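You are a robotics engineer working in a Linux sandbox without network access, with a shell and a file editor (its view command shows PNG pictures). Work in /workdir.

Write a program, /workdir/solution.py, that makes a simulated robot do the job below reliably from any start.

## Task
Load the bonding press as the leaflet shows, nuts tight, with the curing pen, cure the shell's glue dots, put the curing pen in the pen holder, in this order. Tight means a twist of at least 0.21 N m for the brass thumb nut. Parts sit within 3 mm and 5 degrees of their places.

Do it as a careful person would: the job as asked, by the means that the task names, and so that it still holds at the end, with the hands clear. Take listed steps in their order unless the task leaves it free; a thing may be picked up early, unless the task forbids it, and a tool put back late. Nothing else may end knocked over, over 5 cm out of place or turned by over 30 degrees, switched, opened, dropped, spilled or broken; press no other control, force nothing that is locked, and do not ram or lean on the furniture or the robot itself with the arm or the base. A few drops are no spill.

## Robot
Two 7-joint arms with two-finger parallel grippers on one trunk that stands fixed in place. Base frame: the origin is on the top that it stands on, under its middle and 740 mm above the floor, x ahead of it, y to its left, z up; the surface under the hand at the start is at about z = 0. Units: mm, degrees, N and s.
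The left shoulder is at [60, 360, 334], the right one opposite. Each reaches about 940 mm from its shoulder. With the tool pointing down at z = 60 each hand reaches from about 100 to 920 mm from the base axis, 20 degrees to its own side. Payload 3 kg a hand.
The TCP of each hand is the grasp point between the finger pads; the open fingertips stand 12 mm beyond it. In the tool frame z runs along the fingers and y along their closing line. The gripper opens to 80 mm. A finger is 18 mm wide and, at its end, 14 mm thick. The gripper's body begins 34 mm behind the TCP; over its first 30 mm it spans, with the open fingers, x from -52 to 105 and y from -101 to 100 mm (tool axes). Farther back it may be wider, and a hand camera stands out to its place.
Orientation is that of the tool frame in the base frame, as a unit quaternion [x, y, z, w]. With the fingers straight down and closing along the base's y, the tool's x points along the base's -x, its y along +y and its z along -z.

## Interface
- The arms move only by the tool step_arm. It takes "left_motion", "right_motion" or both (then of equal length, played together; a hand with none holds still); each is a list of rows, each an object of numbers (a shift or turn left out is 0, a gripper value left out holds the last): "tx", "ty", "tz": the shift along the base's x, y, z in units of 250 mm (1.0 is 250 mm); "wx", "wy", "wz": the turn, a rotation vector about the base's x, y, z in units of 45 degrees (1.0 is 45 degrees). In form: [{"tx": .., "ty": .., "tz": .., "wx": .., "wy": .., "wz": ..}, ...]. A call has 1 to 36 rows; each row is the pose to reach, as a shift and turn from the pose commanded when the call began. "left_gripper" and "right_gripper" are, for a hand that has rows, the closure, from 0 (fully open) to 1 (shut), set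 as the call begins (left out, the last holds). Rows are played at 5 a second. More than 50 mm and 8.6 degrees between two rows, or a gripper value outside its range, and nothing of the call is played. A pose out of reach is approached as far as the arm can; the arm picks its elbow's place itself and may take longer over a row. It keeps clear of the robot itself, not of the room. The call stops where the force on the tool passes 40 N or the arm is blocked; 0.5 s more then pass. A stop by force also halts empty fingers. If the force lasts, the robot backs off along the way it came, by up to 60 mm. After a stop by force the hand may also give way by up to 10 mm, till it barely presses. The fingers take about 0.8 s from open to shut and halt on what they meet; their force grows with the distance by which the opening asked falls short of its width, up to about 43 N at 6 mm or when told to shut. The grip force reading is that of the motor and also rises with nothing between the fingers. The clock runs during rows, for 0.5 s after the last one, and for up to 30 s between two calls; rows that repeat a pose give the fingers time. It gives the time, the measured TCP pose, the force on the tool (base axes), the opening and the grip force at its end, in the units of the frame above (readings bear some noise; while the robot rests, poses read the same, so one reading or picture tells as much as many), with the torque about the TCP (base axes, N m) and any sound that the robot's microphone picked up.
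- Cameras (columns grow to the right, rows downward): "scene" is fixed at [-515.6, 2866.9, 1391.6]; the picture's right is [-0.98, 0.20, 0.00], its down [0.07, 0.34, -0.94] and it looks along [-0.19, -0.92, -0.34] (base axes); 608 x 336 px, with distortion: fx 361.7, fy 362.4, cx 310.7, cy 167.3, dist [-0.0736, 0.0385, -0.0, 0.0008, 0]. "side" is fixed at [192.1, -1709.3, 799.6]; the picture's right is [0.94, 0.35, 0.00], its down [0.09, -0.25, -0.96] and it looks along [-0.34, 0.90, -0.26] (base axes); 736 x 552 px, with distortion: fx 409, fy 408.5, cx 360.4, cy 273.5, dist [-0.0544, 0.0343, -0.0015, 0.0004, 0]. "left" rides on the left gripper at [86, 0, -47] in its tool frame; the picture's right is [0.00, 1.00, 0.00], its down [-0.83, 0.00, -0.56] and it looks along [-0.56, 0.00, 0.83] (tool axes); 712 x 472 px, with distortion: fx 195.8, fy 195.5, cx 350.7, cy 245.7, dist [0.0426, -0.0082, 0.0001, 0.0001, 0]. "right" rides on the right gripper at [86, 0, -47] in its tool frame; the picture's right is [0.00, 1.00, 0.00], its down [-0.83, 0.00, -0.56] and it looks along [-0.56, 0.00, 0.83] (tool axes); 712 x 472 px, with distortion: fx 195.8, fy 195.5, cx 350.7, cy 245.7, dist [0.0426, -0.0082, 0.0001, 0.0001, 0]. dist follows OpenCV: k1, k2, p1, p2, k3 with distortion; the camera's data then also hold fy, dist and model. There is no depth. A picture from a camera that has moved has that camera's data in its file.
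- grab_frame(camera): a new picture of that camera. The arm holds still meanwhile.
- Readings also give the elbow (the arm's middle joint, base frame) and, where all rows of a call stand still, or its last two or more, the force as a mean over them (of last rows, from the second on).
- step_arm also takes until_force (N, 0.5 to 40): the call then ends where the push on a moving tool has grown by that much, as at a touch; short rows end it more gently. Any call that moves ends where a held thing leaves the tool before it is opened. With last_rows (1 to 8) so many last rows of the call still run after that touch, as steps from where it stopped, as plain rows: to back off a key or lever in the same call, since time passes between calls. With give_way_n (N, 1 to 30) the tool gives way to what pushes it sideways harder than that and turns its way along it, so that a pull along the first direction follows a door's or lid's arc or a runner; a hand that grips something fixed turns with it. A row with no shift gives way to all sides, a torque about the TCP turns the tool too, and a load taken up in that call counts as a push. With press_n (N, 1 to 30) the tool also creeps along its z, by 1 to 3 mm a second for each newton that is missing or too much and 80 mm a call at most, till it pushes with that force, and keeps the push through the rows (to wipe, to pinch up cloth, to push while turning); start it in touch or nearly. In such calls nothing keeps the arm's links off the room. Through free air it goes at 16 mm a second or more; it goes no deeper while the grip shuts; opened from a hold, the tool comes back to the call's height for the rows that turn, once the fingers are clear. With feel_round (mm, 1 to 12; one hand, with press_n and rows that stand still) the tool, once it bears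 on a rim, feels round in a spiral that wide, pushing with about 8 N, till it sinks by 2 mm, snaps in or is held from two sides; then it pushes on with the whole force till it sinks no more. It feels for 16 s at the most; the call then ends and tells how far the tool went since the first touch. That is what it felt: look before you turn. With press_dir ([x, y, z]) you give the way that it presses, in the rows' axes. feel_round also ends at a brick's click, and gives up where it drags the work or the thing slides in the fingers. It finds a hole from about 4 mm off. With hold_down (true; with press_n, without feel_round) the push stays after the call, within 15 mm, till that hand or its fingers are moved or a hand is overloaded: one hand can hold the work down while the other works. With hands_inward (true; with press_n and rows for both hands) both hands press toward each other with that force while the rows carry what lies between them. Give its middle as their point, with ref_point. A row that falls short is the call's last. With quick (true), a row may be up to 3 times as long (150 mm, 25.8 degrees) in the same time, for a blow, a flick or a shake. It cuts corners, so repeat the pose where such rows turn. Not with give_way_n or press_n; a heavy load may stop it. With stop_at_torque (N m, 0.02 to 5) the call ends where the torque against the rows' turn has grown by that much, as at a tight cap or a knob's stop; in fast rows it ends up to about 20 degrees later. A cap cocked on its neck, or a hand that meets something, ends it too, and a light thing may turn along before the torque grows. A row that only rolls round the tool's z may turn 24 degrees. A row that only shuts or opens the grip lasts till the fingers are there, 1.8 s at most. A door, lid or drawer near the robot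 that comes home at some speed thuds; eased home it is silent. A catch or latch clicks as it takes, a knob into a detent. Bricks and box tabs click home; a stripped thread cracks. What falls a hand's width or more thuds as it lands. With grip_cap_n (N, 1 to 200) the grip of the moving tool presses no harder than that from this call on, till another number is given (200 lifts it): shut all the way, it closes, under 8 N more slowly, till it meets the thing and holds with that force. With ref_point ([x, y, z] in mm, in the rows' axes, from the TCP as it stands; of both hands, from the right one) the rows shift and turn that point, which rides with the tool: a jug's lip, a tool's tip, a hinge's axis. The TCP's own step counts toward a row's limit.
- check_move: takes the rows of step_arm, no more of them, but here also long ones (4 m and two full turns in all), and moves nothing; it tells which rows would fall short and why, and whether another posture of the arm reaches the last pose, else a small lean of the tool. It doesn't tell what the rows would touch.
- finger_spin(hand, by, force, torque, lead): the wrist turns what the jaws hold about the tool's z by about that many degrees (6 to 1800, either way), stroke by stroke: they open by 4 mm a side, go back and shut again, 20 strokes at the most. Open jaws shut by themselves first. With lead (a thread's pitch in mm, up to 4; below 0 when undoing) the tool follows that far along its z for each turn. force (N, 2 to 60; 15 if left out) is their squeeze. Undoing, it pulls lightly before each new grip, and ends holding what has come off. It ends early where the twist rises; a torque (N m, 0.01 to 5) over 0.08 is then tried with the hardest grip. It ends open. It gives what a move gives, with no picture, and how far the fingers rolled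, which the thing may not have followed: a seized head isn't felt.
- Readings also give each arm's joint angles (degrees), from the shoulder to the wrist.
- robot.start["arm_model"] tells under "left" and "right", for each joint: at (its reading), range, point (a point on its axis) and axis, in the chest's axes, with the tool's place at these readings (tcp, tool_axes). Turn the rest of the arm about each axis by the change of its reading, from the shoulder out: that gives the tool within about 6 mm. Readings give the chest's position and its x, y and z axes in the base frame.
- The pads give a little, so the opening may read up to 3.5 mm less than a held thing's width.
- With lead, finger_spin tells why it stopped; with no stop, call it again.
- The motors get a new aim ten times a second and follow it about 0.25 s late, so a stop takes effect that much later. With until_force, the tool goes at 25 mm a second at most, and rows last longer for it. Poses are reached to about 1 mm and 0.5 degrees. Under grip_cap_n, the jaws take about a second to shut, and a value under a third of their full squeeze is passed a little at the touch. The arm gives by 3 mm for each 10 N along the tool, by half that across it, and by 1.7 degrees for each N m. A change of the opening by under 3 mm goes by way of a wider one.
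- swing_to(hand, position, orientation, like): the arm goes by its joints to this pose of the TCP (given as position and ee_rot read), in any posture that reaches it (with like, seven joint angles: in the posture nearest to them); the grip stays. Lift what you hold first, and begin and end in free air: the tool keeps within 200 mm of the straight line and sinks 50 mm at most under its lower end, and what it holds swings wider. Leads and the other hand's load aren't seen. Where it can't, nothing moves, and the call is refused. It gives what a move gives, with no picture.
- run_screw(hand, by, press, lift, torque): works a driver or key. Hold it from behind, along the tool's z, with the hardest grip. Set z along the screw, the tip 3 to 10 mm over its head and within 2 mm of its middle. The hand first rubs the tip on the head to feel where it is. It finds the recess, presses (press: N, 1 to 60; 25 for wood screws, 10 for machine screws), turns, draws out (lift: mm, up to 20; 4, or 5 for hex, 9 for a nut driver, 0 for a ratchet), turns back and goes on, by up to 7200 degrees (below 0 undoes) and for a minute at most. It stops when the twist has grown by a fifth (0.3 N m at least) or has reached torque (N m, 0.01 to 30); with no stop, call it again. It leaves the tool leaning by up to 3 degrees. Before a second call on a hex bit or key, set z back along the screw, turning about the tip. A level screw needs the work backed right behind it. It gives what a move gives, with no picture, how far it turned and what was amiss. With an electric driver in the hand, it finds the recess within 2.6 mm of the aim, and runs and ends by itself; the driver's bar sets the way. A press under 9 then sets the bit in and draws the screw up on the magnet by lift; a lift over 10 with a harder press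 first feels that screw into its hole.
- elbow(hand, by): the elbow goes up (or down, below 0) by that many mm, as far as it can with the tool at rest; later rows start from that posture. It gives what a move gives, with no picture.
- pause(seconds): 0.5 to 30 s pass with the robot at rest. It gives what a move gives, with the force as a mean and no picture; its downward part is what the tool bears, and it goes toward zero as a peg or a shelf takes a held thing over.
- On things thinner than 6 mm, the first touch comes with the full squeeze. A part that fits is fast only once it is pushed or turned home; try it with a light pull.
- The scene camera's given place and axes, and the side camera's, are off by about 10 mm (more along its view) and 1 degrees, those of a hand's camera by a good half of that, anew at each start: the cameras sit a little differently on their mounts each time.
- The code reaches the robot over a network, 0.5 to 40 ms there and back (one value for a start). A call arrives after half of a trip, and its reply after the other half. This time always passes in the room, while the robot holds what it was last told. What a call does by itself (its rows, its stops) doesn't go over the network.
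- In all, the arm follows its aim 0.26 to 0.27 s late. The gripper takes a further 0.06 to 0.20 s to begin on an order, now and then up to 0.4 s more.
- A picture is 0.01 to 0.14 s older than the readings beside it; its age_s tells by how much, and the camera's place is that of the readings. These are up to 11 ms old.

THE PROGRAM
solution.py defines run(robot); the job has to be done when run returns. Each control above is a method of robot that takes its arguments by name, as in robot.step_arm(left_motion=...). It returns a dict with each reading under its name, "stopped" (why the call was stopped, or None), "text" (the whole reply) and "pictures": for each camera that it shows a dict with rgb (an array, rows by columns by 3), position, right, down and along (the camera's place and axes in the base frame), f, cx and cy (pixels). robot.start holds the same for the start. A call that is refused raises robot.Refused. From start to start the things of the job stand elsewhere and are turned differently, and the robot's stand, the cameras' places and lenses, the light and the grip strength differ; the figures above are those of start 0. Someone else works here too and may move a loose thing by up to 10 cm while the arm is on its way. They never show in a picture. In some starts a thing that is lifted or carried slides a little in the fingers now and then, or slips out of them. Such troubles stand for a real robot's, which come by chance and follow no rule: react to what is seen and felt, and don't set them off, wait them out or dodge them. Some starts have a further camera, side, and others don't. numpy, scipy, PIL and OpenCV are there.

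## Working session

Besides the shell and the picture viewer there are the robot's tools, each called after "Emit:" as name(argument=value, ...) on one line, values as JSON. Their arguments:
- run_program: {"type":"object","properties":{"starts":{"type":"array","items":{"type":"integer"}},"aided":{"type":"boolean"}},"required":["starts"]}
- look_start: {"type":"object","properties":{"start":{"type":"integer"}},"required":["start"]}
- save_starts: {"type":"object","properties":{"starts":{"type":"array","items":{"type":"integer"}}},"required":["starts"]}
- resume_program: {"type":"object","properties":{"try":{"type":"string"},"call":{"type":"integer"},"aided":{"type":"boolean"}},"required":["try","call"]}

Start 0 reads:
clock: 0.0
left_position: [440.4, 274.2, 341.6]
left_ee_rot: [0.0, 1.0, 0.0, 0.0]
left_wrist_force: [0.0, -0.2, 0.6]
left_torque: [0.0, 0.02, 0.01]
left_grip_width: 79.9
left_finger_force: 0.0
left_joint angles: [8.0, -28.4, 4.3, 145.6, 2.3, 62.8, 10.8]
left_elbow: [-16.3, 363.2, 649.7]
right_position: [518.0, -229.0, 362.1]
right_ee_rot: [0.0, 1.0, 0.0, 0.0]
right_wrist_force: [0.2, 0.2, -1.0]
right_torque: [-0.03, 0.02, -0.01]
right_grip_width: 79.9
right_finger_force: 0.1
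right_joint angles: [10.2, -13.6, 5.4, 129.1, 1.4, 64.4, 14.8]
right_elbow: [62.9, -351.2, 658.5]
chest position: [0.2, -0.2, 334.1]
chest axes: [[1.0, 0.0, 0.0], [0.0, 1.0, 0.0], [0.0, 0.0, 1.0]]
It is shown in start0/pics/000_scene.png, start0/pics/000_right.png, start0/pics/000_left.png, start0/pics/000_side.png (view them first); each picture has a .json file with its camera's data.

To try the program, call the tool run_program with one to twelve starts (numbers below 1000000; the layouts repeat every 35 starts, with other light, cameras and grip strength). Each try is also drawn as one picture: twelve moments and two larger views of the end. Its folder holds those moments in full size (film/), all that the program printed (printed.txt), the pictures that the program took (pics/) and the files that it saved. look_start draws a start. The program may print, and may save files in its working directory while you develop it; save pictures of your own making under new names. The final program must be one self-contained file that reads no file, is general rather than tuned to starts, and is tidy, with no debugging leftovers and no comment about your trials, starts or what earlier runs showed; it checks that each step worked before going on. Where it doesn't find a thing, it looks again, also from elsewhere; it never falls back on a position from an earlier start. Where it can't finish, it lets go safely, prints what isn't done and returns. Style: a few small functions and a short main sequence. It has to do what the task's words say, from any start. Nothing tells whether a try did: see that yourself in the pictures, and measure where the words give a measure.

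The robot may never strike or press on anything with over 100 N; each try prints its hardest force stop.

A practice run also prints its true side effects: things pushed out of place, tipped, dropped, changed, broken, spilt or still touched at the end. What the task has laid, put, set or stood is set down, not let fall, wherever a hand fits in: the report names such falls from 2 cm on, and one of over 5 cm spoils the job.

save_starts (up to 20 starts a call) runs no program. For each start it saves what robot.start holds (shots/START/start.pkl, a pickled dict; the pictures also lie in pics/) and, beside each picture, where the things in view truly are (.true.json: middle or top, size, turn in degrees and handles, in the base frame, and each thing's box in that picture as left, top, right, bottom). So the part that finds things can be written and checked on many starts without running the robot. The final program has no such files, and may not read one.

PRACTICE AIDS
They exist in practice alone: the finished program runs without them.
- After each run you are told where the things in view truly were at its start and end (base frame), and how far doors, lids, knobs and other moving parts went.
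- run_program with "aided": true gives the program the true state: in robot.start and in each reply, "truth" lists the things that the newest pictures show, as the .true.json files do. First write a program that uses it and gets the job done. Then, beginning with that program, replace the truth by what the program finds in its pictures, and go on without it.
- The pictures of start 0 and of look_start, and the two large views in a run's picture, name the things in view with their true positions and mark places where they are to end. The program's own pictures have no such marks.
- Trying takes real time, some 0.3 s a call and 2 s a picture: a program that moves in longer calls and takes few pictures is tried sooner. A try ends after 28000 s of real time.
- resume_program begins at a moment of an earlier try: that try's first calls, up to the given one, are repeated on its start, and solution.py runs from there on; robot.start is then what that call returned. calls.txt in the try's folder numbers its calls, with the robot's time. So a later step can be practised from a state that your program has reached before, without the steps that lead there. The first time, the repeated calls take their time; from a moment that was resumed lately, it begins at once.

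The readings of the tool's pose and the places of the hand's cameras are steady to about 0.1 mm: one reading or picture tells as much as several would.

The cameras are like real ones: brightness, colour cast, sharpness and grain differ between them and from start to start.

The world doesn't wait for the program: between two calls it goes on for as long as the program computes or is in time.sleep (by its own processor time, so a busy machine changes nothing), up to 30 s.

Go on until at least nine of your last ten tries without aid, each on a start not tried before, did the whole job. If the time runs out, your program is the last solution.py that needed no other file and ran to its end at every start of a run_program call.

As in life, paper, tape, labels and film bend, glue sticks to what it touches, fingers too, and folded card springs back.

```bash
cd /workdir; ls -laR . | head -50; nproc; free -g; python3 -V; python3 -c "import cv2, scipy, numpy; print(cv2.__version__, scipy.__version__, numpy.__version__)"; for f in start0/pics/*.json; do echo $f; cat $f; echo; done
```

```text
.:
total 16
drwxr-xr-x  4 agent agent 4096 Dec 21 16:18 .
drwxr-xr-x 22 root  root  4096 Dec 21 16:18 ..
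drwxr-xr-x  2 agent agent 4096 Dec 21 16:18 pics
drwxr-xr-x  3 agent agent 4096 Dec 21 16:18 start0

./pics:
total 8
drwxr-xr-x 2 agent agent 4096 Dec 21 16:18 .
drwxr-xr-x 4 agent agent 4096 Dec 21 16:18 ..

./start0:
total 12
drwxr-xr-x 3 agent agent 4096 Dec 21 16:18 .
drwxr-xr-x 4 agent agent 4096 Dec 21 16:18 ..
drwxr-xr-x 2 agent agent 4096 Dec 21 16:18 pics

./start0/pics:
total 1532
drwxr-xr-x 2 agent agent   4096 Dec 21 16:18 .
drwxr-xr-x 3 agent agent   4096 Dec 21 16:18 ..
-rw-r--r-- 1 agent agent    271 Jan  1  1970 000_left.json
-rw-r--r-- 1 agent agent 378930 Jan  1  1970 000_left.png
-rw-r--r-- 1 agent agent    272 Jan  1  1970 000_right.json
-rw-r--r-- 1 agent agent 419691 Jan  1  1970 000_right.png
-rw-r--r-- 1 agent agent    274 Jan  1  1970 000_scene.json
-rw-r--r-- 1 agent agent 254649 Jan  1  1970 000_scene.png
-rw-r--r-- 1 agent agent    275 Jan  1  1970 000_side.json
-rw-r--r-- 1 agent agent 480902 Jan  1  1970 000_side.png
2
               total        used        free      shared  buff/cache   available
Mem:               3           0           3           0           0           3
Swap:              0           0           0
Python 3.13.15
4.12.0 1.16.1 2.3.5
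start0/pics/000_left.json
{"position": [353.6, 274.1, 388.3], "right": [0.0002, 1.0, -0.0004], "down": [0.8279, 0.0001, 0.5608], "along": [0.5608, -0.0004, -0.8279], "f": 195.8, "cx": 350.7, "cy": 245.7, "fy": 195.5, "dist": [0.0426, -0.0082, 0.0001, 0.0001, 0], "model": "radial", "age_s": 0.113}
start0/pics/000_right.json
{"position": [431.6, -229.3, 408.9], "right": [0.0002, 1.0, -0.0006], "down": [0.8279, 0.0001, 0.5609], "along": [0.5609, -0.0006, -0.8279], "f": 195.8, "cx": 350.7, "cy": 245.7, "fy": 195.5, "dist": [0.0426, -0.0082, 0.0001, 0.0001, 0], "model": "radial", "age_s": 0.095}
start0/pics/000_scene.json
{"position": [-515.6, 2866.9, 1391.6], "right": [-0.9804, 0.1971, 0.0], "down": [0.0674, 0.3351, -0.9398], "along": [-0.1853, -0.9213, -0.3418], "f": 361.7, "cx": 310.7, "cy": 167.3, "fy": 362.4, "dist": [-0.0736, 0.0385, -0.0, 0.0008, 0], "model": "radial", "age_s": 0.102}
start0/pics/000_side.json
{"position": [192.1, -1709.3, 799.6], "right": [0.9357, 0.3528, 0.0], "down": [0.0929, -0.2465, -0.9647], "along": [-0.3403, 0.9027, -0.2634], "f": 409.0, "cx": 360.4, "cy": 273.5, "fy": 408.5, "dist": [-0.0544, 0.0343, -0.0015, 0.0004, 0], "model": "radial", "age_s": 0.087}
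```

View /workdir/start0/pics/000_scene.png

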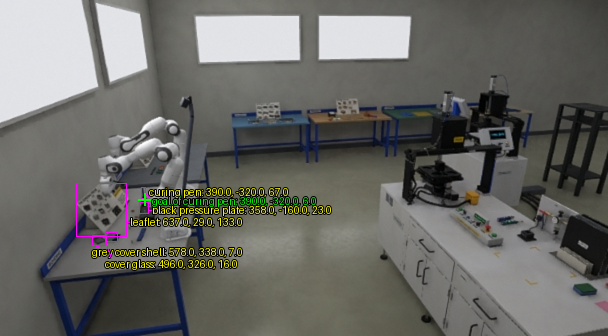

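View /workdir/start0/pics/000_right.png

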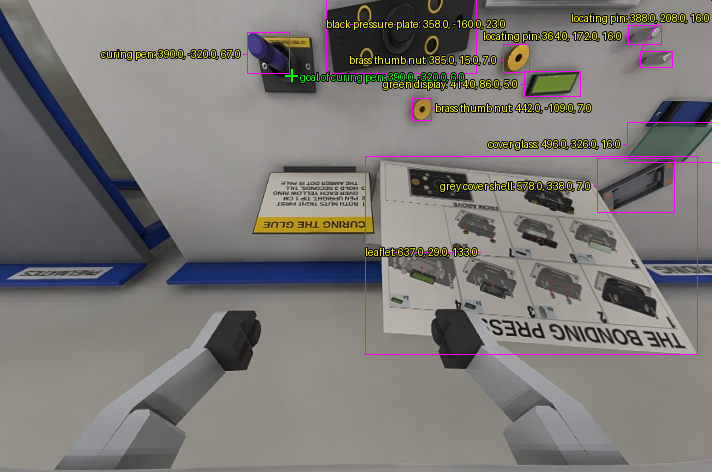

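View /workdir/start0/pics/000_left.png

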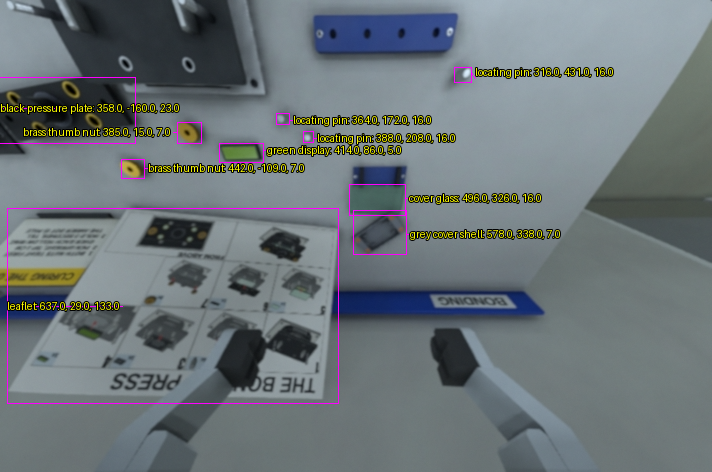

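View /workdir/start0/pics/000_side.png

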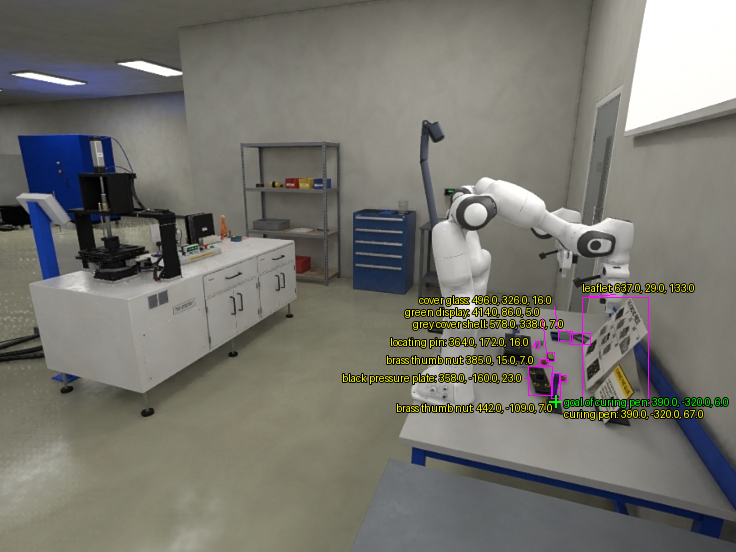

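Emit:
save_starts(starts=[0,1,2,3,4,5,6,7,8,9,10,11,12,13,14,15,16,17,18,19])

```text
shots/0: start.pkl, pics/000_scene.true.json, pics/000_right.true.json, pics/000_left.true.json, pics/000_side.true.json
shots/1: start.pkl, pics/000_scene.true.json, pics/000_right.true.json, pics/000_left.true.json, pics/000_side.true.json
shots/2: start.pkl, pics/000_scene.true.json, pics/000_right.true.json, pics/000_left.true.json, pics/000_side.true.json
shots/3: start.pkl, pics/000_scene.true.json, pics/000_right.true.json, pics/000_left.true.json, pics/000_side.true.json
shots/4: start.pkl, pics/000_scene.true.json, pics/000_right.true.json, pics/000_left.true.json, pics/000_side.true.json
shots/5: start.pkl, pics/000_scene.true.json, pics/000_right.true.json, pics/000_left.true.json, pics/000_side.true.json
shots/6: start.pkl, pics/000_scene.true.json, pics/000_right.true.json, pics/000_left.true.json, pics/000_side.true.json
shots/7: start.pkl, pics/000_scene.true.json, pics/000_right.true.json, pics/000_left.true.json, pics/000_side.true.json
shots/8: start.pkl, pics/000_scene.true.json, pics/000_right.true.json, pics/000_left.true.json, pics/000_side.true.json
shots/9: start.pkl, pics/000_scene.true.json, pics/000_right.true.json, pics/000_left.true.json, pics/000_side.true.json
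shots/10: start.pkl, pics/000_scene.true.json, pics/000_right.true.json, pics/000_left.true.json, pics/000_side.true.json
shots/11: start.pkl, pics/000_scene.true.json, pics/000_right.true.json, pics/000_left.true.json, pics/000_side.true.json
shots/12: start.pkl, pics/000_scene.true.json, pics/000_right.true.json, pics/000_left.true.json, pics/000_side.true.json
shots/13: start.pkl, pics/000_scene.true.json, pics/000_right.true.json, pics/000_left.true.json, pics/000_side.true.json
shots/14: start.pkl, pics/000_scene.true.json, pics/000_right.true.json, pics/000_left.true.json, pics/000_side.true.json
shots/15: start.pkl, pics/000_scene.true.json, pics/000_right.true.json, pics/000_left.true.json, pics/000_side.true.json
shots/16: start.pkl, pics/000_scene.true.json, pics/000_right.true.json, pics/000_left.true.json, pics/000_side.true.json
shots/17: start.pkl, pics/000_scene.true.json, pics/000_right.true.json, pics/000_left.true.json, pics/000_side.true.json
shots/18: start.pkl, pics/000_scene.true.json, pics/000_right.true.json, pics/000_left.true.json, pics/000_side.true.json
shots/19: start.pkl, pics/000_scene.true.json, pics/000_right.true.json, pics/000_left.true.json, pics/000_side.true.json
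```

Emit:
look_start(start=1)

```text
clock: 0.0
left_position: [562.3, 330.1, 370.0]
left_ee_rot: [0.0, 1.0, 0.0, 0.0]
left_wrist_force: [-0.6, -0.5, -1.1]
left_torque: [-0.01, 0.0, -0.03]
left_grip_width: 80.0
left_finger_force: 0.0
left_joint angles: [-0.3, -9.2, 3.5, 123.3, 0.6, 65.8, 2.9]
left_elbow: [91.0, 356.0, 660.5]
right_position: [533.0, -88.7, 298.1]
right_ee_rot: [0.0, 1.0, 0.0, 0.0]
right_wrist_force: [-0.4, 0.0, 0.2]
right_torque: [-0.01, 0.02, 0.03]
right_grip_width: 80.2
right_finger_force: 0.1
right_joint angles: [25.2, 1.6, 4.6, 121.8, -0.2, 56.6, 30.0]
right_elbow: [139.8, -314.4, 648.2]
chest position: [-0.0, 0.1, 334.0]
chest axes: [[1.0, 0.0, 0.0], [0.0, 1.0, 0.0], [0.0, 0.0, 1.0]]
pictures: runs/002_start1/pics/000_scene.png, runs/002_start1/pics/000_right.png, runs/002_start1/pics/000_left.png, runs/002_start1/pics/000_side.png
```

```bash
cd /workdir; ls -R shots/0; for f in shots/0/pics/*true.json; do echo $f; cat $f; echo; done; python3 -c "
import pickle
s=pickle.load(open('shots/0/start.pkl','rb'))
for k,v in s.items():
    if k=='pictures':
        for c,p in v.items(): print(c,{a:(b if a!='rgb' else b.shape) for a,b in p.items()})
    else: print(k,':',v)
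"
```

```text
shots/0:
pics
start.pkl

shots/0/pics:
000_left.json
000_left.png
000_left.true.json
000_right.json
000_right.png
000_right.true.json
000_scene.json
000_scene.png
000_scene.true.json
000_side.json
000_side.png
000_side.true.json
shots/0/pics/000_left.true.json
{"time_s": 0.0, "things": [{"name": "locating pin", "centre": [364.0, 172.0, 16.0], "size": [14.0, 14.0, 31.0], "yaw": -74.0, "tilt": 0, "foot_top_z": [0.0, 31.0], "box": [276, 113, 289, 124]}, {"name": "locating pin", "centre": [388.0, 208.0, 16.0], "size": [14.0, 14.0, 31.0], "yaw": 126.0, "tilt": 0, "foot_top_z": [0.0, 31.0], "box": [303, 131, 313, 142]}, {"name": "locating pin", "centre": [316.0, 431.0, 16.0], "size": [14.0, 14.0, 31.0], "yaw": 7.0, "tilt": 0, "foot_top_z": [0.0, 31.0], "box": [454, 67, 471, 82]}, {"name": "grey cover shell", "centre": [578.0, 338.0, 7.0], "size": [104.0, 58.0, 13.0], "yaw": 129.0, "tilt": 0, "foot_top_z": [0.0, 13.0], "box": [353, 210, 406, 254]}, {"name": "green display", "centre": [414.0, 86.0, 5.0], "size": [64.0, 26.0, 9.0], "yaw": 92.0, "tilt": 0, "foot_top_z": [0.0, 9.0], "box": [219, 143, 263, 162]}, {"name": "cover glass", "centre": [496.0, 326.0, 16.0], "size": [104.0, 58.0, 4.0], "yaw": -93.0, "tilt": 1, "foot_top_z": [13.0, 18.0], "box": [349, 184, 405, 215]}, {"name": "black pressure plate", "centre": [358.0, -160.0, 23.0], "size": [188.0, 60.0, 45.0], "yaw": -83.0, "tilt": 0, "foot_top_z": [0.0, 45.0], "box": [-19, 77, 135, 143]}, {"name": "brass thumb nut", "centre": [442.0, -109.0, 7.0], "size": [28.0, 28.0, 14.0], "yaw": 150.0, "tilt": 0, "foot_top_z": [0.0, 14.0], "box": [121, 159, 144, 178]}, {"name": "brass thumb nut", "centre": [385.0, 15.0, 7.0], "size": [28.0, 28.0, 14.0], "yaw": -2.0, "tilt": 0, "foot_top_z": [0.0, 14.0], "box": [177, 122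, 201, 143]}, {"name": "curing pen", "centre": [390.0, -320.0, 67.0], "size": [18.0, 18.0, 122.0], "yaw": -90.0, "tilt": 0, "foot_top_z": [6.0, 128.0]}, {"name": "pen holder", "top": [390.0, -320.0, 6.0], "size": [22.0, 22.0], "yaw": -90.0}, {"name": "leaflet", "centre": [637.0, 29.0, 133.0], "size": [420.0, 193.0, 265.0], "yaw": -96.0, "tilt": 0, "foot_top_z": [0.0, 265.0], "box": [7, 208, 338, 403]}]}
shots/0/pics/000_right.true.json
{"time_s": 0.0, "things": [{"name": "locating pin", "centre": [364.0, 172.0, 16.0], "size": [14.0, 14.0, 31.0], "yaw": -74.0, "tilt": 0, "foot_top_z": [0.0, 31.0], "box": [628, 25, 661, 44]}, {"name": "locating pin", "centre": [388.0, 208.0, 16.0], "size": [14.0, 14.0, 31.0], "yaw": 126.0, "tilt": 0, "foot_top_z": [0.0, 31.0], "box": [640, 51, 672, 67]}, {"name": "locating pin", "centre": [316.0, 431.0, 16.0], "size": [14.0, 14.0, 31.0], "yaw": 7.0, "tilt": 0, "foot_top_z": [0.0, 31.0]}, {"name": "grey cover shell", "centre": [578.0, 338.0, 7.0], "size": [104.0, 58.0, 13.0], "yaw": 129.0, "tilt": 0, "foot_top_z": [0.0, 13.0], "box": [597, 158, 674, 212]}, {"name": "green display", "centre": [414.0, 86.0, 5.0], "size": [64.0, 26.0, 9.0], "yaw": 92.0, "tilt": 0, "foot_top_z": [0.0, 9.0], "box": [524, 71, 580, 96]}, {"name": "cover glass", "centre": [496.0, 326.0, 16.0], "size": [104.0, 58.0, 4.0], "yaw": -93.0, "tilt": 1, "foot_top_z": [13.0, 18.0], "box": [627, 122, 716, 162]}, {"name": "black pressure plate", "centre": [358.0, -160.0, 23.0], "size": [188.0, 60.0, 45.0], "yaw": -83.0, "tilt": 0, "foot_top_z": [0.0, 45.0], "box": [326, -9, 476, 73]}, {"name": "brass thumb nut", "centre": [442.0, -109.0, 7.0], "size": [28.0, 28.0, 14.0], "yaw": 150.0, "tilt": 0, "foot_top_z": [0.0, 14.0], "box": [412, 98, 431, 120]}, {"name": "brass thumb nut",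 "centre": [385.0, 15.0, 7.0], "size": [28.0, 28.0, 14.0], "yaw": -2.0, "tilt": 0, "foot_top_z": [0.0, 14.0], "box": [503, 44, 529, 72]}, {"name": "curing pen", "centre": [390.0, -320.0, 67.0], "size": [18.0, 18.0, 122.0], "yaw": -90.0, "tilt": 0, "foot_top_z": [6.0, 128.0], "box": [247, 32, 289, 73]}, {"name": "pen holder", "top": [390.0, -320.0, 6.0], "size": [22.0, 22.0], "yaw": -90.0}, {"name": "leaflet", "centre": [637.0, 29.0, 133.0], "size": [420.0, 193.0, 265.0], "yaw": -96.0, "tilt": 0, "foot_top_z": [0.0, 265.0], "box": [365, 156, 697, 354]}]}
shots/0/pics/000_scene.true.json
{"time_s": 0.0, "things": [{"name": "locating pin", "centre": [364.0, 172.0, 16.0], "size": [14.0, 14.0, 31.0], "yaw": -74.0, "tilt": 0, "foot_top_z": [0.0, 31.0]}, {"name": "locating pin", "centre": [388.0, 208.0, 16.0], "size": [14.0, 14.0, 31.0], "yaw": 126.0, "tilt": 0, "foot_top_z": [0.0, 31.0]}, {"name": "locating pin", "centre": [316.0, 431.0, 16.0], "size": [14.0, 14.0, 31.0], "yaw": 7.0, "tilt": 0, "foot_top_z": [0.0, 31.0]}, {"name": "grey cover shell", "centre": [578.0, 338.0, 7.0], "size": [104.0, 58.0, 13.0], "yaw": 129.0, "tilt": 0, "foot_top_z": [0.0, 13.0], "box": [92, 235, 106, 245]}, {"name": "green display", "centre": [414.0, 86.0, 5.0], "size": [64.0, 26.0, 9.0], "yaw": 92.0, "tilt": 0, "foot_top_z": [0.0, 9.0]}, {"name": "cover glass", "centre": [496.0, 326.0, 16.0], "size": [104.0, 58.0, 4.0], "yaw": -93.0, "tilt": 1, "foot_top_z": [13.0, 18.0], "box": [105, 232, 117, 241]}, {"name": "black pressure plate", "centre": [358.0, -160.0, 23.0], "size": [188.0, 60.0, 45.0], "yaw": -83.0, "tilt": 0, "foot_top_z": [0.0, 45.0], "box": [139, 202, 148, 213]}, {"name": "brass thumb nut", "centre": [442.0, -109.0, 7.0], "size": [28.0, 28.0, 14.0], "yaw": 150.0, "tilt": 0, "foot_top_z":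 [0.0, 14.0]}, {"name": "brass thumb nut", "centre": [385.0, 15.0, 7.0], "size": [28.0, 28.0, 14.0], "yaw": -2.0, "tilt": 0, "foot_top_z": [0.0, 14.0]}, {"name": "curing pen", "centre": [390.0, -320.0, 67.0], "size": [18.0, 18.0, 122.0], "yaw": -90.0, "tilt": 0, "foot_top_z": [6.0, 128.0], "box": [141, 187, 145, 198]}, {"name": "pen holder", "top": [390.0, -320.0, 6.0], "size": [22.0, 22.0], "yaw": -90.0}, {"name": "leaflet", "centre": [637.0, 29.0, 133.0], "size": [420.0, 193.0, 265.0], "yaw": -96.0, "tilt": 0, "foot_top_z": [0.0, 265.0], "box": [76, 183, 126, 236]}]}
shots/0/pics/000_side.true.json
{"time_s": 0.0, "things": [{"name": "locating pin", "centre": [364.0, 172.0, 16.0], "size": [14.0, 14.0, 31.0], "yaw": -74.0, "tilt": 0, "foot_top_z": [0.0, 31.0], "box": [535, 341, 539, 348]}, {"name": "locating pin", "centre": [388.0, 208.0, 16.0], "size": [14.0, 14.0, 31.0], "yaw": 126.0, "tilt": 0, "foot_top_z": [0.0, 31.0]}, {"name": "locating pin", "centre": [316.0, 431.0, 16.0], "size": [14.0, 14.0, 31.0], "yaw": 7.0, "tilt": 0, "foot_top_z": [0.0, 31.0]}, {"name": "grey cover shell", "centre": [578.0, 338.0, 7.0], "size": [104.0, 58.0, 13.0], "yaw": 129.0, "tilt": 0, "foot_top_z": [0.0, 13.0], "box": [570, 333, 590, 344]}, {"name": "green display", "centre": [414.0, 86.0, 5.0], "size": [64.0, 26.0, 9.0], "yaw": 92.0, "tilt": 0, "foot_top_z": [0.0, 9.0], "box": [546, 352, 554, 361]}, {"name": "cover glass", "centre": [496.0, 326.0, 16.0], "size": [104.0, 58.0, 4.0], "yaw": -93.0, "tilt": 1, "foot_top_z": [13.0, 18.0], "box": [558, 331, 572, 341]}, {"name": "black pressure plate", "centre": [358.0, -160.0, 23.0], "size": [188.0, 60.0, 45.0], "yaw": -83.0, "tilt": 0, "foot_top_z": [0.0, 45.0], "box": [528, 366, 552, 395]}, {"name": "brass thumb nut", "centre": [442.0, -109.0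, 7.0], "size": [28.0, 28.0, 14.0], "yaw": 150.0, "tilt": 0, "foot_top_z": [0.0, 14.0], "box": [559, 375, 566, 381]}, {"name": "brass thumb nut", "centre": [385.0, 15.0, 7.0], "size": [28.0, 28.0, 14.0], "yaw": -2.0, "tilt": 0, "foot_top_z": [0.0, 14.0], "box": [540, 359, 548, 365]}, {"name": "curing pen", "centre": [390.0, -320.0, 67.0], "size": [18.0, 18.0, 122.0], "yaw": -90.0, "tilt": 0, "foot_top_z": [6.0, 128.0], "box": [551, 373, 560, 398]}, {"name": "pen holder", "top": [390.0, -320.0, 6.0], "size": [22.0, 22.0], "yaw": -90.0}, {"name": "leaflet", "centre": [637.0, 29.0, 133.0], "size": [420.0, 193.0, 265.0], "yaw": -96.0, "tilt": 0, "foot_top_z": [0.0, 265.0], "box": [582, 297, 648, 405]}]}
stopped : None
text : clock: 0.0
left_position: [440.4, 274.2, 341.6]
left_ee_rot: [0.0, 1.0, 0.0, 0.0]
left_wrist_force: [0.0, -0.2, 0.6]
left_torque: [0.0, 0.02, 0.01]
left_grip_width: 79.9
left_finger_force: 0.0
left_joint angles: [8.0, -28.4, 4.3, 145.6, 2.3, 62.8, 10.8]
left_elbow: [-16.3, 363.2, 649.7]
right_position: [518.0, -229.0, 362.1]
right_ee_rot: [0.0, 1.0, 0.0, 0.0]
right_wrist_force: [0.2, 0.2, -1.0]
right_torque: [-0.03, 0.02, -0.01]
right_grip_width: 79.9
right_finger_force: 0.1
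right_joint angles: [10.2, -13.6, 5.4, 129.1, 1.4, 64.4, 14.8]
right_elbow: [62.9, -351.2, 658.5]
chest position: [0.2, -0.2, 334.1]
chest axes: [[1.0, 0.0, 0.0], [0.0, 1.0, 0.0], [0.0, 0.0, 1.0]]
clock : 0.0
left_position : [440.4, 274.2, 341.6]
left_ee_rot : [0.0, 1.0, 0.0, 0.0]
left_wrist_force : [0.0, -0.2, 0.6]
left_torque : [0.0, 0.02, 0.01]
left_grip_width : 79.9
left_finger_force : 0.0
left_joint angles : [8.0, -28.4, 4.3, 145.6, 2.3, 62.8, 10.8]
left_elbow : [-16.3, 363.2, 649.7]
right_position : [518.0, -229.0, 362.1]
right_ee_rot : [0.0, 1.0, 0.0, 0.0]
right_wrist_force : [0.2, 0.2, -1.0]
right_torque : [-0.03, 0.02, -0.01]
right_grip_width : 79.9
right_finger_force : 0.1
right_joint angles : [10.2, -13.6, 5.4, 129.1, 1.4, 64.4, 14.8]
right_elbow : [62.9, -351.2, 658.5]
chest position : [0.2, -0.2, 334.1]
chest axes : [[1.0, 0.0, 0.0], [0.0, 1.0, 0.0], [0.0, 0.0, 1.0]]
scene {'position': array([-515.6, 2866.9, 1391.6]), 'right': array([-0.9804,  0.1971,  0.    ]), 'down': array([ 0.0674,  0.3351, -0.9398]), 'along': array([-0.1853, -0.9213, -0.3418]), 'f': 361.7, 'cx': 310.7, 'cy': 167.3, 'fy': 362.4, 'dist': array([-0.0736,  0.0385, -0.    ,  0.0008,  0.    ]), 'model': 'radial', 'age_s': 0.102, 'rgb': (336, 608, 3)}
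right {'position': array([ 431.6, -229.3,  408.9]), 'right': array([ 2.e-04,  1.e+00, -6.e-04]), 'down': array([8.279e-01, 1.000e-04, 5.609e-01]), 'along': array([ 5.609e-01, -6.000e-04, -8.279e-01]), 'f': 195.8, 'cx': 350.7, 'cy': 245.7, 'fy': 195.5, 'dist': array([ 0.0426, -0.0082,  0.0001,  0.0001,  0.    ]), 'model': 'radial', 'age_s': 0.095, 'rgb': (472, 712, 3)}
left {'position': array([353.6, 274.1, 388.3]), 'right': array([ 2.e-04,  1.e+00, -4.e-04]), 'down': array([8.279e-01, 1.000e-04, 5.608e-01]), 'along': array([ 5.608e-01, -4.000e-04, -8.279e-01]), 'f': 195.8, 'cx': 350.7, 'cy': 245.7, 'fy': 195.5, 'dist': array([ 0.0426, -0.0082,  0.0001,  0.0001,  0.    ]), 'model': 'radial', 'age_s': 0.113, 'rgb': (472, 712, 3)}
side {'position': array([  192.1, -1709.3,   799.6]), 'right': array([0.9357, 0.3528, 0.    ]), 'down': array([ 0.0929, -0.2465, -0.9647]), 'along': array([-0.3403,  0.9027, -0.2634]), 'f': 409.0, 'cx': 360.4, 'cy': 273.5, 'fy': 408.5, 'dist': array([-0.0544,  0.0343, -0.0015,  0.0004,  0.    ]), 'model': 'radial', 'age_s': 0.087, 'rgb': (552, 736, 3)}
arm_model : {'left': {'at': [8.03, -28.41, 4.3, 145.59, 2.3, 62.77, 10.76], 'range': [[-164.0, 164.0], [-99.0, 99.0], [-164.0, 164.0], [6.0, 174.0], [-164.0, 164.0], [-33.0, 179.0], [-209.0, 119.0]], 'point': [[60.0, 360.0, 0.0], [60.0, 360.0, 0.0], [-88.9, 381.0, 278.0], [-18.1, 364.8, 317.1], [353.8, 290.7, 214.7], [353.8, 290.7, 214.7], [440.3, 274.3, 107.7]], 'axis': [[0.0, 0.0, -1.0], [0.1397, 0.9902, 0.0], [0.4711, -0.0664, -0.8796], [0.2046, 0.9782, 0.0357], [-0.8736, 0.166, 0.4575], [0.1867, 0.9824, 0.0], [0.0, 0.0, 1.0]], 'slides': [False, False, False, False, False, False, False], 'tcp': [440.3, 274.3, 7.7], 'tool_axes': [[-1.0, 0.0, 0.0], [0.0, 1.0, 0.0], [0.0, 0.0, -1.0]]}, 'right': {'at':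 [10.16, -13.55, 5.42, 129.09, 1.41, 64.41, 14.83], 'range': [[-164.0, 164.0], [-99.0, 99.0], [-164.0, 164.0], [6.0, 174.0], [-164.0, 164.0], [-33.0, 179.0], [-209.0, 119.0]], 'point': [[60.0, -360.0, 0.0], [60.0, -360.0, 0.0], [-12.9, -373.1, 307.2], [64.3, -351.3, 326.5], [433.0, -251.6, 235.0], [433.0, -251.6, 235.0], [518.1, -229.1, 128.0]], 'axis': [[0.0, 0.0, 1.0], [-0.1764, 0.9843, 0.0], [-0.2307, -0.0413, 0.9721], [-0.266, 0.9637, -0.0221], [0.8719, 0.2308, -0.4319], [-0.2558, 0.9667, 0.0], [0.0, 0.0, -1.0]], 'slides': [False, False, False, False, False, False, False], 'tcp': [518.1, -229.1, 28.0], 'tool_axes': [[-1.0, 0.0001, 0.0], [0.0001, 1.0, 0.0], [0.0, 0.0, -1.0]]}}
```

View /workdir/runs/002_start1/pics/000_right.png

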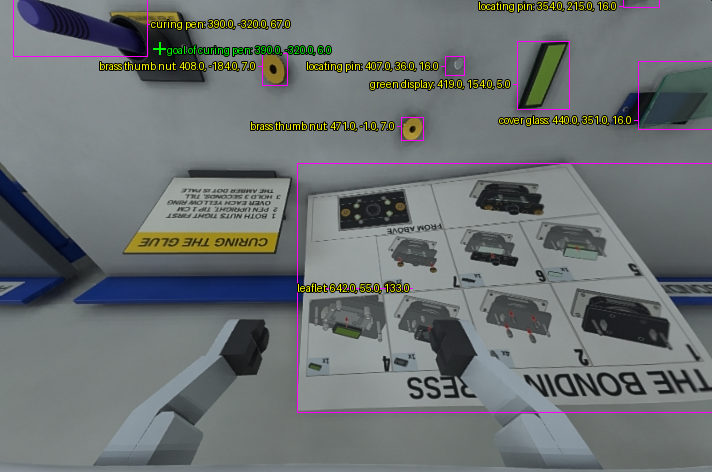

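View /workdir/runs/002_start1/pics/000_left.png

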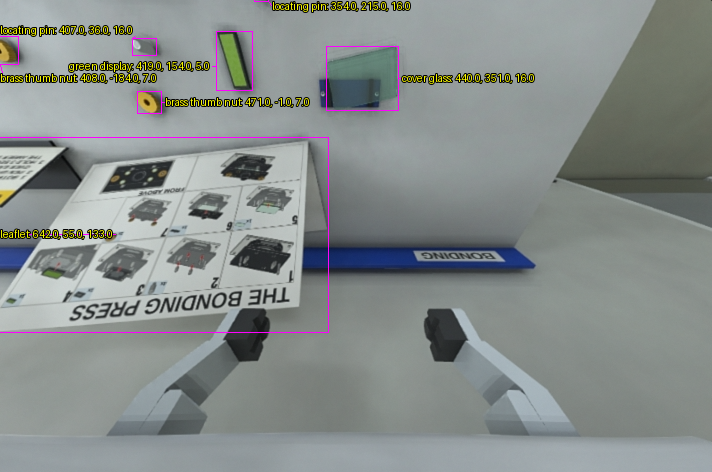

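Emit:
save_starts(starts=[20,21,22,23,24,25,26,27,28,29,30,31,32,33,34])

```text
shots/20: start.pkl, pics/000_scene.true.json, pics/000_right.true.json, pics/000_left.true.json, pics/000_side.true.json
shots/21: start.pkl, pics/000_scene.true.json, pics/000_right.true.json, pics/000_left.true.json, pics/000_side.true.json
shots/22: start.pkl, pics/000_scene.true.json, pics/000_right.true.json, pics/000_left.true.json, pics/000_side.true.json
shots/23: start.pkl, pics/000_scene.true.json, pics/000_right.true.json, pics/000_left.true.json, pics/000_side.true.json
shots/24: start.pkl, pics/000_scene.true.json, pics/000_right.true.json, pics/000_left.true.json, pics/000_side.true.json
shots/25: start.pkl, pics/000_scene.true.json, pics/000_right.true.json, pics/000_left.true.json, pics/000_side.true.json
shots/26: start.pkl, pics/000_scene.true.json, pics/000_right.true.json, pics/000_left.true.json, pics/000_side.true.json
shots/27: start.pkl, pics/000_scene.true.json, pics/000_right.true.json, pics/000_left.true.json, pics/000_side.true.json
shots/28: start.pkl, pics/000_scene.true.json, pics/000_right.true.json, pics/000_left.true.json, pics/000_side.true.json
shots/29: start.pkl, pics/000_scene.true.json, pics/000_right.true.json, pics/000_left.true.json, pics/000_side.true.json
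shots/30: start.pkl, pics/000_scene.true.json, pics/000_right.true.json, pics/000_left.true.json, pics/000_side.true.json
shots/31: start.pkl, pics/000_scene.true.json, pics/000_right.true.json, pics/000_left.true.json, pics/000_side.true.json
shots/32: start.pkl, pics/000_scene.true.json, pics/000_right.true.json, pics/000_left.true.json, pics/000_side.true.json
shots/33: start.pkl, pics/000_scene.true.json, pics/000_right.true.json, pics/000_left.true.json, pics/000_side.true.json
shots/34: start.pkl, pics/000_scene.true.json, pics/000_right.true.json, pics/000_left.true.json, pics/000_side.true.json
```

```bash
cd /workdir; cat > tab.py <<'E'
import json,glob,pickle,sys
for s in range(35):
    try: st=pickle.load(open(f'shots/{s}/start.pkl','rb'))
    except: continue
    T={}
    for f in glob.glob(f'shots/{s}/pics/*.true.json'):
        for t in json.load(open(f))['things']:
            c=t.get('centre',t.get('top'))
            T[(t['name'],tuple(c))]=t
    out=[]
    for (n,c),t in sorted(T.items()):
        if n=='pen holder': continue
        out.append(f"{n.split()[-1][:4]}({c[0]:.0f},{c[1]:.0f}"+(f",{t['yaw']:.0f}" if n.split()[-1] not in('pin','nut','pen') else '')+")"+('T' if t.get('tilt',0)>3 else ''))
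    print(s,len(st['pictures']),' '.join(out))
sz={}
for f in glob.glob('shots/*/pics/*left.true.json'):
    for t in json.load(open(f))['things']:
        sz.setdefault(t['name'],set()).add((tuple(t['size']),tuple(t.get('foot_top_z',[]))))
for k,v in sz.items(): print(k,v)
E
python3 tab.py
```

```text
0 4 plat(358,-160,-83) nut(385,15) nut(442,-109) glas(496,326,-93) pen(390,-320) disp(414,86,92) shel(578,338,129) leaf(637,29,-96) pin(316,431) pin(364,172) pin(388,208)
1 4 plat(137,-143,-69) nut(408,-184) nut(471,-1) glas(440,351,-81) pen(390,-320) disp(419,154,2) shel(254,514,31) leaf(642,55,-83) pin(354,215) pin(407,36)
2 4 plat(458,-380,-86) nut(334,-330) nut(475,-183) glas(443,226,-94) pen(390,-420) disp(372,306,90) shel(419,109,-164) leaf(619,-6,-87) pin(346,423) pin(448,-94) pin(458,-27)
3 4 plat(285,-285,137) nut(431,-501) nut(493,-7) glas(353,138,-105) pen(390,-420) disp(362,342,123) shel(178,271,68) leaf(648,-25,-90) pin(485,72) pin(516,-96)
4 4 plat(189,-153,-112) nut(313,-73) nut(378,-218) glas(360,335,-75) pen(290,-320) disp(8,241,-119) shel(294,218,-136) leaf(536,36,-96) pin(314,59) pin(354,55)
5 4 plat(168,-137,-11) nut(209,-299) nut(492,-345) glas(455,330,-90) pen(390,-320) disp(537,350,-67) shel(365,337,68) leaf(635,72,-98) pin(326,157) pin(370,189) pin(431,37) pin(475,56)
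6 4 plat(244,-239,-95) nut(431,-155) glas(442,353,-87)T pen(390,-320) shel(450,463,108) leaf(632,48,-99) pin(395,245) pin(408,-49) pin(461,93) pin(591,305)
7 4 plat(264,-362,-87) nut(377,-259) nut(407,-204) glas(443,270,-86)T pen(390,-420) disp(584,237,82) shel(344,146,67) leaf(624,-31,-93) pin(213,102) pin(341,-52) pin(342,337) pin(365,60)
8 4 plat(187,-167,107) nut(449,-26) nut(461,-184) glas(419,377,-89)T pen(390,-270) disp(194,469,56) shel(449,106,86) leaf(610,97,-90) pin(121,238) pin(387,130) pin(394,213) pin(514,457)
9 4 plat(175,-180,74) nut(276,-106) nut(395,-216) glas(434,307,-92)T pen(390,-320) disp(356,309,80) shel(408,-127,4) leaf(628,59,-96) pin(365,133) pin(434,431) pin(452,219) pin(566,393)
10 4 plat(198,-228,-75) nut(375,-146) nut(436,-74) glas(385,325,-73) pen(390,-320) disp(343,223,27) shel(226,200,-4) leaf(611,70,-87) pin(317,-97) pin(424,123) pin(478,37) pin(532,324)
11 4 plat(182,-371,-76) nut(260,-231) glas(436,228,-72)T pen(340,-370) disp(342,344,-108) shel(392,-188,154) leaf(603,-2,-90) pin(351,243) pin(356,107)
12 4 plat(191,-136,124) nut(141,19) nut(349,-42) glas(341,414,-79) pen(340,-220) disp(405,556,116) shel(336,268,-63) leaf(547,129,-90) pin(257,491) pin(264,535) pin(359,63) pin(478,369)
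13 4 plat(242,-290,-10) nut(444,-184) glas(352,220,-78) pen(390,-420) disp(543,305,-76) shel(446,8,96) leaf(637,-23,-88)
14 4 plat(293,-261,151) nut(460,-312) nut(490,-164) glas(362,260,-105) pen(390,-420) disp(444,17,61) shel(375,345,-2) leaf(643,-80,-92) pin(417,117) pin(460,133)
15 4 plat(307,-260,146) nut(454,-285) nut(486,-207) glas(422,203,-91)T pen(390,-420) disp(182,228,-41) shel(428,-12,-1) leaf(634,-41,-92) pin(393,116) pin(408,350) pin(461,62)
16 4 plat(379,-317,98) nut(312,-607) nut(466,-110) glas(480,118,-102)T pen(390,-520) disp(113,178,-119) shel(140,-87,6) leaf(657,-186,-92) pin(171,-4) pin(495,-227)
17 4 plat(410,-246,-71) nut(462,5) nut(473,-388) glas(356,133,-82) pen(390,-420) disp(178,106,-39) shel(354,315,-31) leaf(642,-35,-96) pin(385,-60) pin(541,298)
18 4 plat(317,-220,-158) nut(372,-79) glas(461,265,-72)T pen(390,-320) disp(219,186,31) shel(376,227,-60) leaf(624,73,-92) pin(374,-29) pin(442,27) pin(525,379)
19 4 plat(252,-413,-92) nut(271,-284) nut(406,-323) glas(386,183,-112)T pen(340,-470) shel(348,-130,102) leaf(559,-137,-91) pin(188,-303) pin(552,130)
20 4 plat(206,-206,-164) nut(385,-140) glas(429,294,-84) pen(340,-370) disp(357,408,151) shel(508,311,10) leaf(575,-31,-96)
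21 4 plat(414,-39,92) nut(84,-168) nut(233,-252) glas(325,421,-100) pen(340,-270) disp(169,241,-23) shel(328,18,98) leaf(564,120,-90) pin(383,148) pin(397,101) pin(513,445)
22 4 plat(211,-358,134) nut(370,-349) nut(494,-364) glas(420,166,-86)T pen(390,-520) disp(88,-54,126) shel(419,-13,157) leaf(650,-189,-92) pin(371,-296) pin(580,169)
23 4 plat(211,-450,15) nut(367,-347) nut(394,-262) glas(392,172,-70) pen(390,-520) disp(289,318,86) shel(438,-82,3) leaf(625,-124,-94)
24 4 plat(215,-540,42) nut(373,-124) nut(427,-217) glas(470,141,-90) pen(390,-520) disp(356,143,-27) shel(426,-26,-119) leaf(631,-148,-84) pin(250,6) pin(415,272) pin(429,219)
25 4 plat(216,-214,-13) nut(366,-117) nut(470,-20) glas(471,425,-90) pen(390,-220) disp(374,517,113) shel(452,103,-99) leaf(625,179,-93) pin(219,461) pin(371,336)
26 4 plat(279,-236,177) glas(455,280,-90) pen(390,-370) disp(110,55,-140) shel(576,313,90) leaf(635,-28,-83) pin(381,260) pin(490,0)
27 4 plat(223,-464,6) nut(454,-299) glas(410,173,-67) pen(390,-420) disp(464,-105,-2) shel(399,400,61) leaf(642,-55,-93) pin(435,46) pin(443,-171) pin(502,-12)
28 4 plat(399,-83,115) nut(291,-105) nut(475,120) glas(382,379,-86) pen(390,-270) disp(90,97,114) shel(372,543,159) leaf(646,85,-89) pin(425,71) pin(465,501) pin(510,310)
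29 4 plat(214,-415,37) nut(363,-638) nut(427,-387) glas(461,106,-101) pen(390,-520) disp(335,319,-179) shel(116,124,-169) leaf(659,-190,-92) pin(160,-16) pin(400,-63) pin(528,4)
30 4 plat(231,-371,121) nut(227,-615) nut(376,-321) glas(552,115,-96) pen(390,-520) disp(467,-20,42) shel(186,242,-54) leaf(645,-174,-91) pin(470,40) pin(489,-308)
31 4 plat(238,-160,127) nut(397,177) nut(411,38) glas(417,306,-70) pen(390,-270) disp(325,394,6) shel(371,489,-73) leaf(653,73,-87) pin(446,114) pin(493,124) pin(520,-54) pin(620,323)
32 4 plat(249,-527,64) nut(403,-480) nut(412,-337) glas(524,35,-95) pen(390,-620) disp(430,-240,-27) shel(93,132,-142) leaf(621,-279,-85) pin(211,-161) pin(376,51) pin(484,122)
33 4 plat(228,9,172) nut(388,-6) nut(402,165) glas(455,530,-90) pen(390,-120) disp(462,626,179) shel(410,343,-136) leaf(631,310,-80) pin(306,577) pin(344,437) pin(440,444)
34 4 plat(195,-251,-69) nut(284,-116) nut(296,-170) glas(432,338,-95)T pen(390,-320) disp(432,75,96) shel(399,474,18) leaf(650,87,-88) pin(323,338) pin(396,-134) pin(433,195)
locating pin {((14.0, 14.0, 31.0), (0.0, 31.0))}
grey cover shell {((104.0, 58.0, 13.0), (0.0, 13.0))}
green display {((64.0, 26.0, 9.0), (0.0, 9.0))}
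cover glass {((104.0, 58.0, 4.0), (0.0, 29.0)), ((104.0, 58.0, 4.0), (0.0, 22.0)), ((104.0, 58.0, 4.0), (3.0, 27.0)), ((104.0, 58.0, 4.0), (0.0, 31.0)), ((104.0, 58.0, 4.0), (0.0, 23.0)), ((104.0, 58.0, 4.0), (14.0, 18.0)), ((104.0, 58.0, 4.0), (0.0, 4.0)), ((104.0, 58.0, 4.0), (0.0, 21.0)), ((104.0, 58.0, 4.0), (13.0, 19.0)), ((104.0, 58.0, 4.0), (0.0, 28.0)), ((104.0, 58.0, 4.0), (0.0, 32.0)), ((104.0, 58.0, 4.0), (13.0, 18.0)), ((104.0, 58.0, 4.0), (0.0, 25.0)), ((104.0, 58.0, 4.0), (0.0, 7.0))}
black pressure plate {((188.0, 60.0, 45.0), (0.0, 45.0))}
brass thumb nut {((28.0, 28.0, 14.0), (0.0, 14.0))}
curing pen {((18.0, 18.0, 122.0), (6.0, 128.0))}
pen holder {((22.0, 22.0), ())}
leaflet {((420.0, 193.0, 265.0), (0.0, 265.0))}
```

```bash
cd /workdir; cat > base.py <<'E'
import numpy as np, cv2, pickle
from scipy.spatial.transform import Rotation as Rot
DOWN = Rot.from_quat([0,1,0,0])
class Arm:
    def __init__(s, robot, name):
        s.r=robot; s.n=name; s.last=robot.start
    @property
    def p(s): return np.array(s.last[s.n+'_position'],float)
    @property
    def R(s): return Rot.from_quat(s.last[s.n+'_ee_rot'])
    @property
    def F(s): return np.array(s.last[s.n+'_wrist_force'],float)
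    @property
    def w(s): return s.last[s.n+'_grip_width']
    def rows(s,p,R,step=45,ang=8,hold=0):
        d=np.array(p,float)-s.p; w=(R*s.R.inv()).as_rotvec(degrees=True)
        n=max(1,int(np.ceil(max(np.linalg.norm(d)/step,np.linalg.norm(w)/ang))))
        n=min(n,36-hold)
        return [dict(zip(['tx','ty','tz','wx','wy','wz'],map(float,[*(d*min(k,n)/n/250),*(w*min(k,n)/n/45)]))) for k in range(1,n+1+hold)]
    def go(s,p=None,R=None,g=None,step=45,ang=8,hold=0,**kw):
        if p is None: p=s.p
        if R is None: R=s.R
        a={s.n+'_motion':s.rows(p,R,step,ang,hold)}
        if g is not None: a[s.n+'_gripper']=float(g)
        s.last=s.r.step_arm(**a,**kw)
        if s.last['stopped']: print('stopped',s.last['stopped'])
        return s.last
    def pic(s):
        s.last=s.r.grab_frame(camera=s.n)
        return s.last['pictures'][s.n]
E
cat base.py > solution.py; cat >> solution.py <<'E'
def run(robot):
    L=Arm(robot,'left'); Rr=Arm(robot,'right')
    r=L.go([400,400,380],DOWN)
    print(r['text']); print(r.keys()); print(r['pictures'].keys())
    yaw=Rot.from_euler('z',-6,degrees=True)
    R=yaw*Rot.from_euler('y',-29,degrees=True)*DOWN
    c=np.array([637-20,29,133.])
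    n=yaw.apply([-0.89,0,0.45]); up=yaw.apply([0.45,0,0.89]); ry=yaw.apply([0,1,0])
    def at(a,b,d):
        cam=c+n*d+up*b+ry*a
        Rr.go(cam-R.apply([86,0,-47]),R); r=Rr.r.grab_frame(camera='right'); print(a,b,d,Rr.p,Rr.F)
        return r
    r=at(0,0,230); print(r['text'])
    for b in (70,0):
        for a in (-140,-50,50,140):
            at(a,b,140)
    at(-100,-30,150)
    at(-330,-20,170)
    Rr.go([350,-200,300],DOWN)
    for p in [(300,-150,250),(250,80,250),(200,80,200),(260,80,170),(330,80,170)]:
        Rr.go(p,DOWN); Rr.pic()
E
```

```text
(no output)
```

Emit:
run_program(starts=[0], aided=true)

```text
start 0: the program crashed; ended at 21 s after 26 calls; force stops 0; side effects: none; picture: runs/004_start0/film.png
truly, at the start (base frame, mm): locating pin middle [364.0, 172.0, 16.0], turned -74.0 degrees; locating pin middle [388.0, 208.0, 16.0], turned 126.0 degrees; locating pin middle [316.0, 431.0, 16.0], turned 7.0 degrees; grey cover shell middle [578.0, 338.0, 7.0], turned 129.0 degrees; green display middle [414.0, 86.0, 5.0], turned 92.0 degrees; cover glass middle [496.0, 326.0, 16.0], turned -93.0 degrees; black pressure plate middle [358.0, -160.0, 23.0], turned -83.0 degrees; brass thumb nut middle [442.0, -109.0, 7.0], turned 150.0 degrees; brass thumb nut middle [385.0, 15.0, 7.0], turned -2.0 degrees; curing pen middle [390.0, -320.0, 67.0], turned -90.0 degrees; pen holder top [390.0, -320.0, 6.0], turned -90.0 degrees; leaflet middle [637.0, 29.0, 133.0], turned -96.0 degrees
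truly, at the end (base frame, mm): locating pin middle [364.0, 172.0, 16.0], turned -74.0 degrees; locating pin middle [388.0, 208.0, 16.0], turned 126.0 degrees; locating pin middle [145.0, 115.0, 16.0], turned -1.0 degrees; locating pin middle [316.0, 431.0, 16.0], turned 7.0 degrees; grey cover shell middle [578.0, 338.0, 7.0], turned 129.0 degrees; green display middle [414.0, 86.0, 5.0], turned 92.0 degrees; cover glass middle [496.0, 326.0, 16.0], turned -93.0 degrees; black pressure plate middle [358.0, -160.0, 23.0], turned -83.0 degrees; brass thumb nut middle [442.0, -109.0, 7.0], turned 150.0 degrees; brass thumb nut middle [385.0, 15.0, 7.0], turned -2.0 degrees; curing pen middle [390.0, -320.0, 67.0], turned -90.0 degrees; pen holder top [390.0, -320.0, 6.0], turned -90.0 degrees; leaflet middle [637.0, 29.0, 133.0], turned -96.0 degrees
tion: [400.0, 401.5, 380.9]
left_ee_rot: [0.0, 1.0, -0.002, 0.001]
left_wrist_force: [0.6, 0.7, 0.9]
left_torque: [-0.02, 0.0, -0.01]
left_grip_width: 79.9
left_finger_force: 0.1
left_joint angles: [0.9, -39.6, -6.7, 147.7, -4.3, 71.7, -3.0]
left_elbow: [-78.7, 371.9, 632.9]
right_position: [518.0, -228.9, 362.0]
right_ee_rot: [0.0, 1.0, 0.0, 0.0]
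right_wrist_force: [0.7, 0.7, -0.7]
right_torque: [0.01, -0.01, -0.01]
right_grip_width: 79.9
right_finger_force: 0.2
right_joint angles: [10.2, -13.5, 5.4, 129.1, 1.4, 64.4, 14.8]
right_elbow: [62.9, -351.2, 658.5]
left joints allow a turn about the tool's z of: [260.0, -180.0]
chest position: [0.2, -0.2, 334.1]
chest axes: [[1.0, 0.0001, 0.0], [-0.0001, 1.0, 0.0], [0.0, 0.0, 1.0]]
dict_keys(['stopped', 'text', 'clock', 'left_position', 'left_ee_rot', 'left_wrist_force', 'left_torque', 'left_grip_width', 'left_finger_force', 'left_joint angles', 'left_elbow', 'right_position', 'right_ee_rot', 'right_wrist_force', 'right_torque', 'right_grip_width', 'right_finger_force', 'right_joint angles', 'right_elbow', "left joints allow a turn about the tool's z of", 'chest position', 'chest axes', 'truth', 'pictures'])
dict_keys([])
0 0 230 [511.6  41.2 236.6] [-0.7  0.1  0.8]
taken
-140 70 140 [ 607.  -112.2  258.1] [-0.9  0.6 -0.5]
-50 70 140 [615.6 -20.  259. ] [0.4 0.9 0.2]
50 70 140 [628.8  76.7 258.7] [-1.3 -0.7 -0.2]
140 70 140 [635.7 168.5 260.7] [ 0.1  0.  -0.3]
-140 0 140 [ 573.6 -110.   194.7] [-0.1  0.1 -0.3]
-50 0 140 [586.7 -16.  197.9] [0.3 0.1 0.5]
50 0 140 [595.9  82.  198.9] [ 1.6  0.1 -0.1]
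140 0 140 [605.6 170.2 194.5] [ 0.6  0.7 -0.1]
-100 -30 150 [557.6 -65.9 174.1] [ 0.   0.3 -0.2]
-330 -20 170 [ 521.8 -290.9  193.9] [-0.4  0.3  1.3]
Traceback (most recent call last):
  File "solution.py", line 51, in run
    Rr.go(p,DOWN); Rr.pic()
    ~~~~~^^^^^^^^
  File "solution.py", line 23, in go
    a={s.n+'_motion':s.rows(p,R,step,ang,hold)}
                     ~~~~~~^^^^^^^^^^^^^^^^^^^
  File "solution.py", line 16, in rows
    d=np.array(p,float)-s.p; w=(R*s.R.inv()).as_rotvec(degrees=True)
                        ^^^
  File "solution.py", line 8, in p
    def p(s): return np.array(s.last[s.n+'_position'],float)
                              ~~~~~~^^^^^^^^^^^^^^^^^
KeyError: 'right_position'
```

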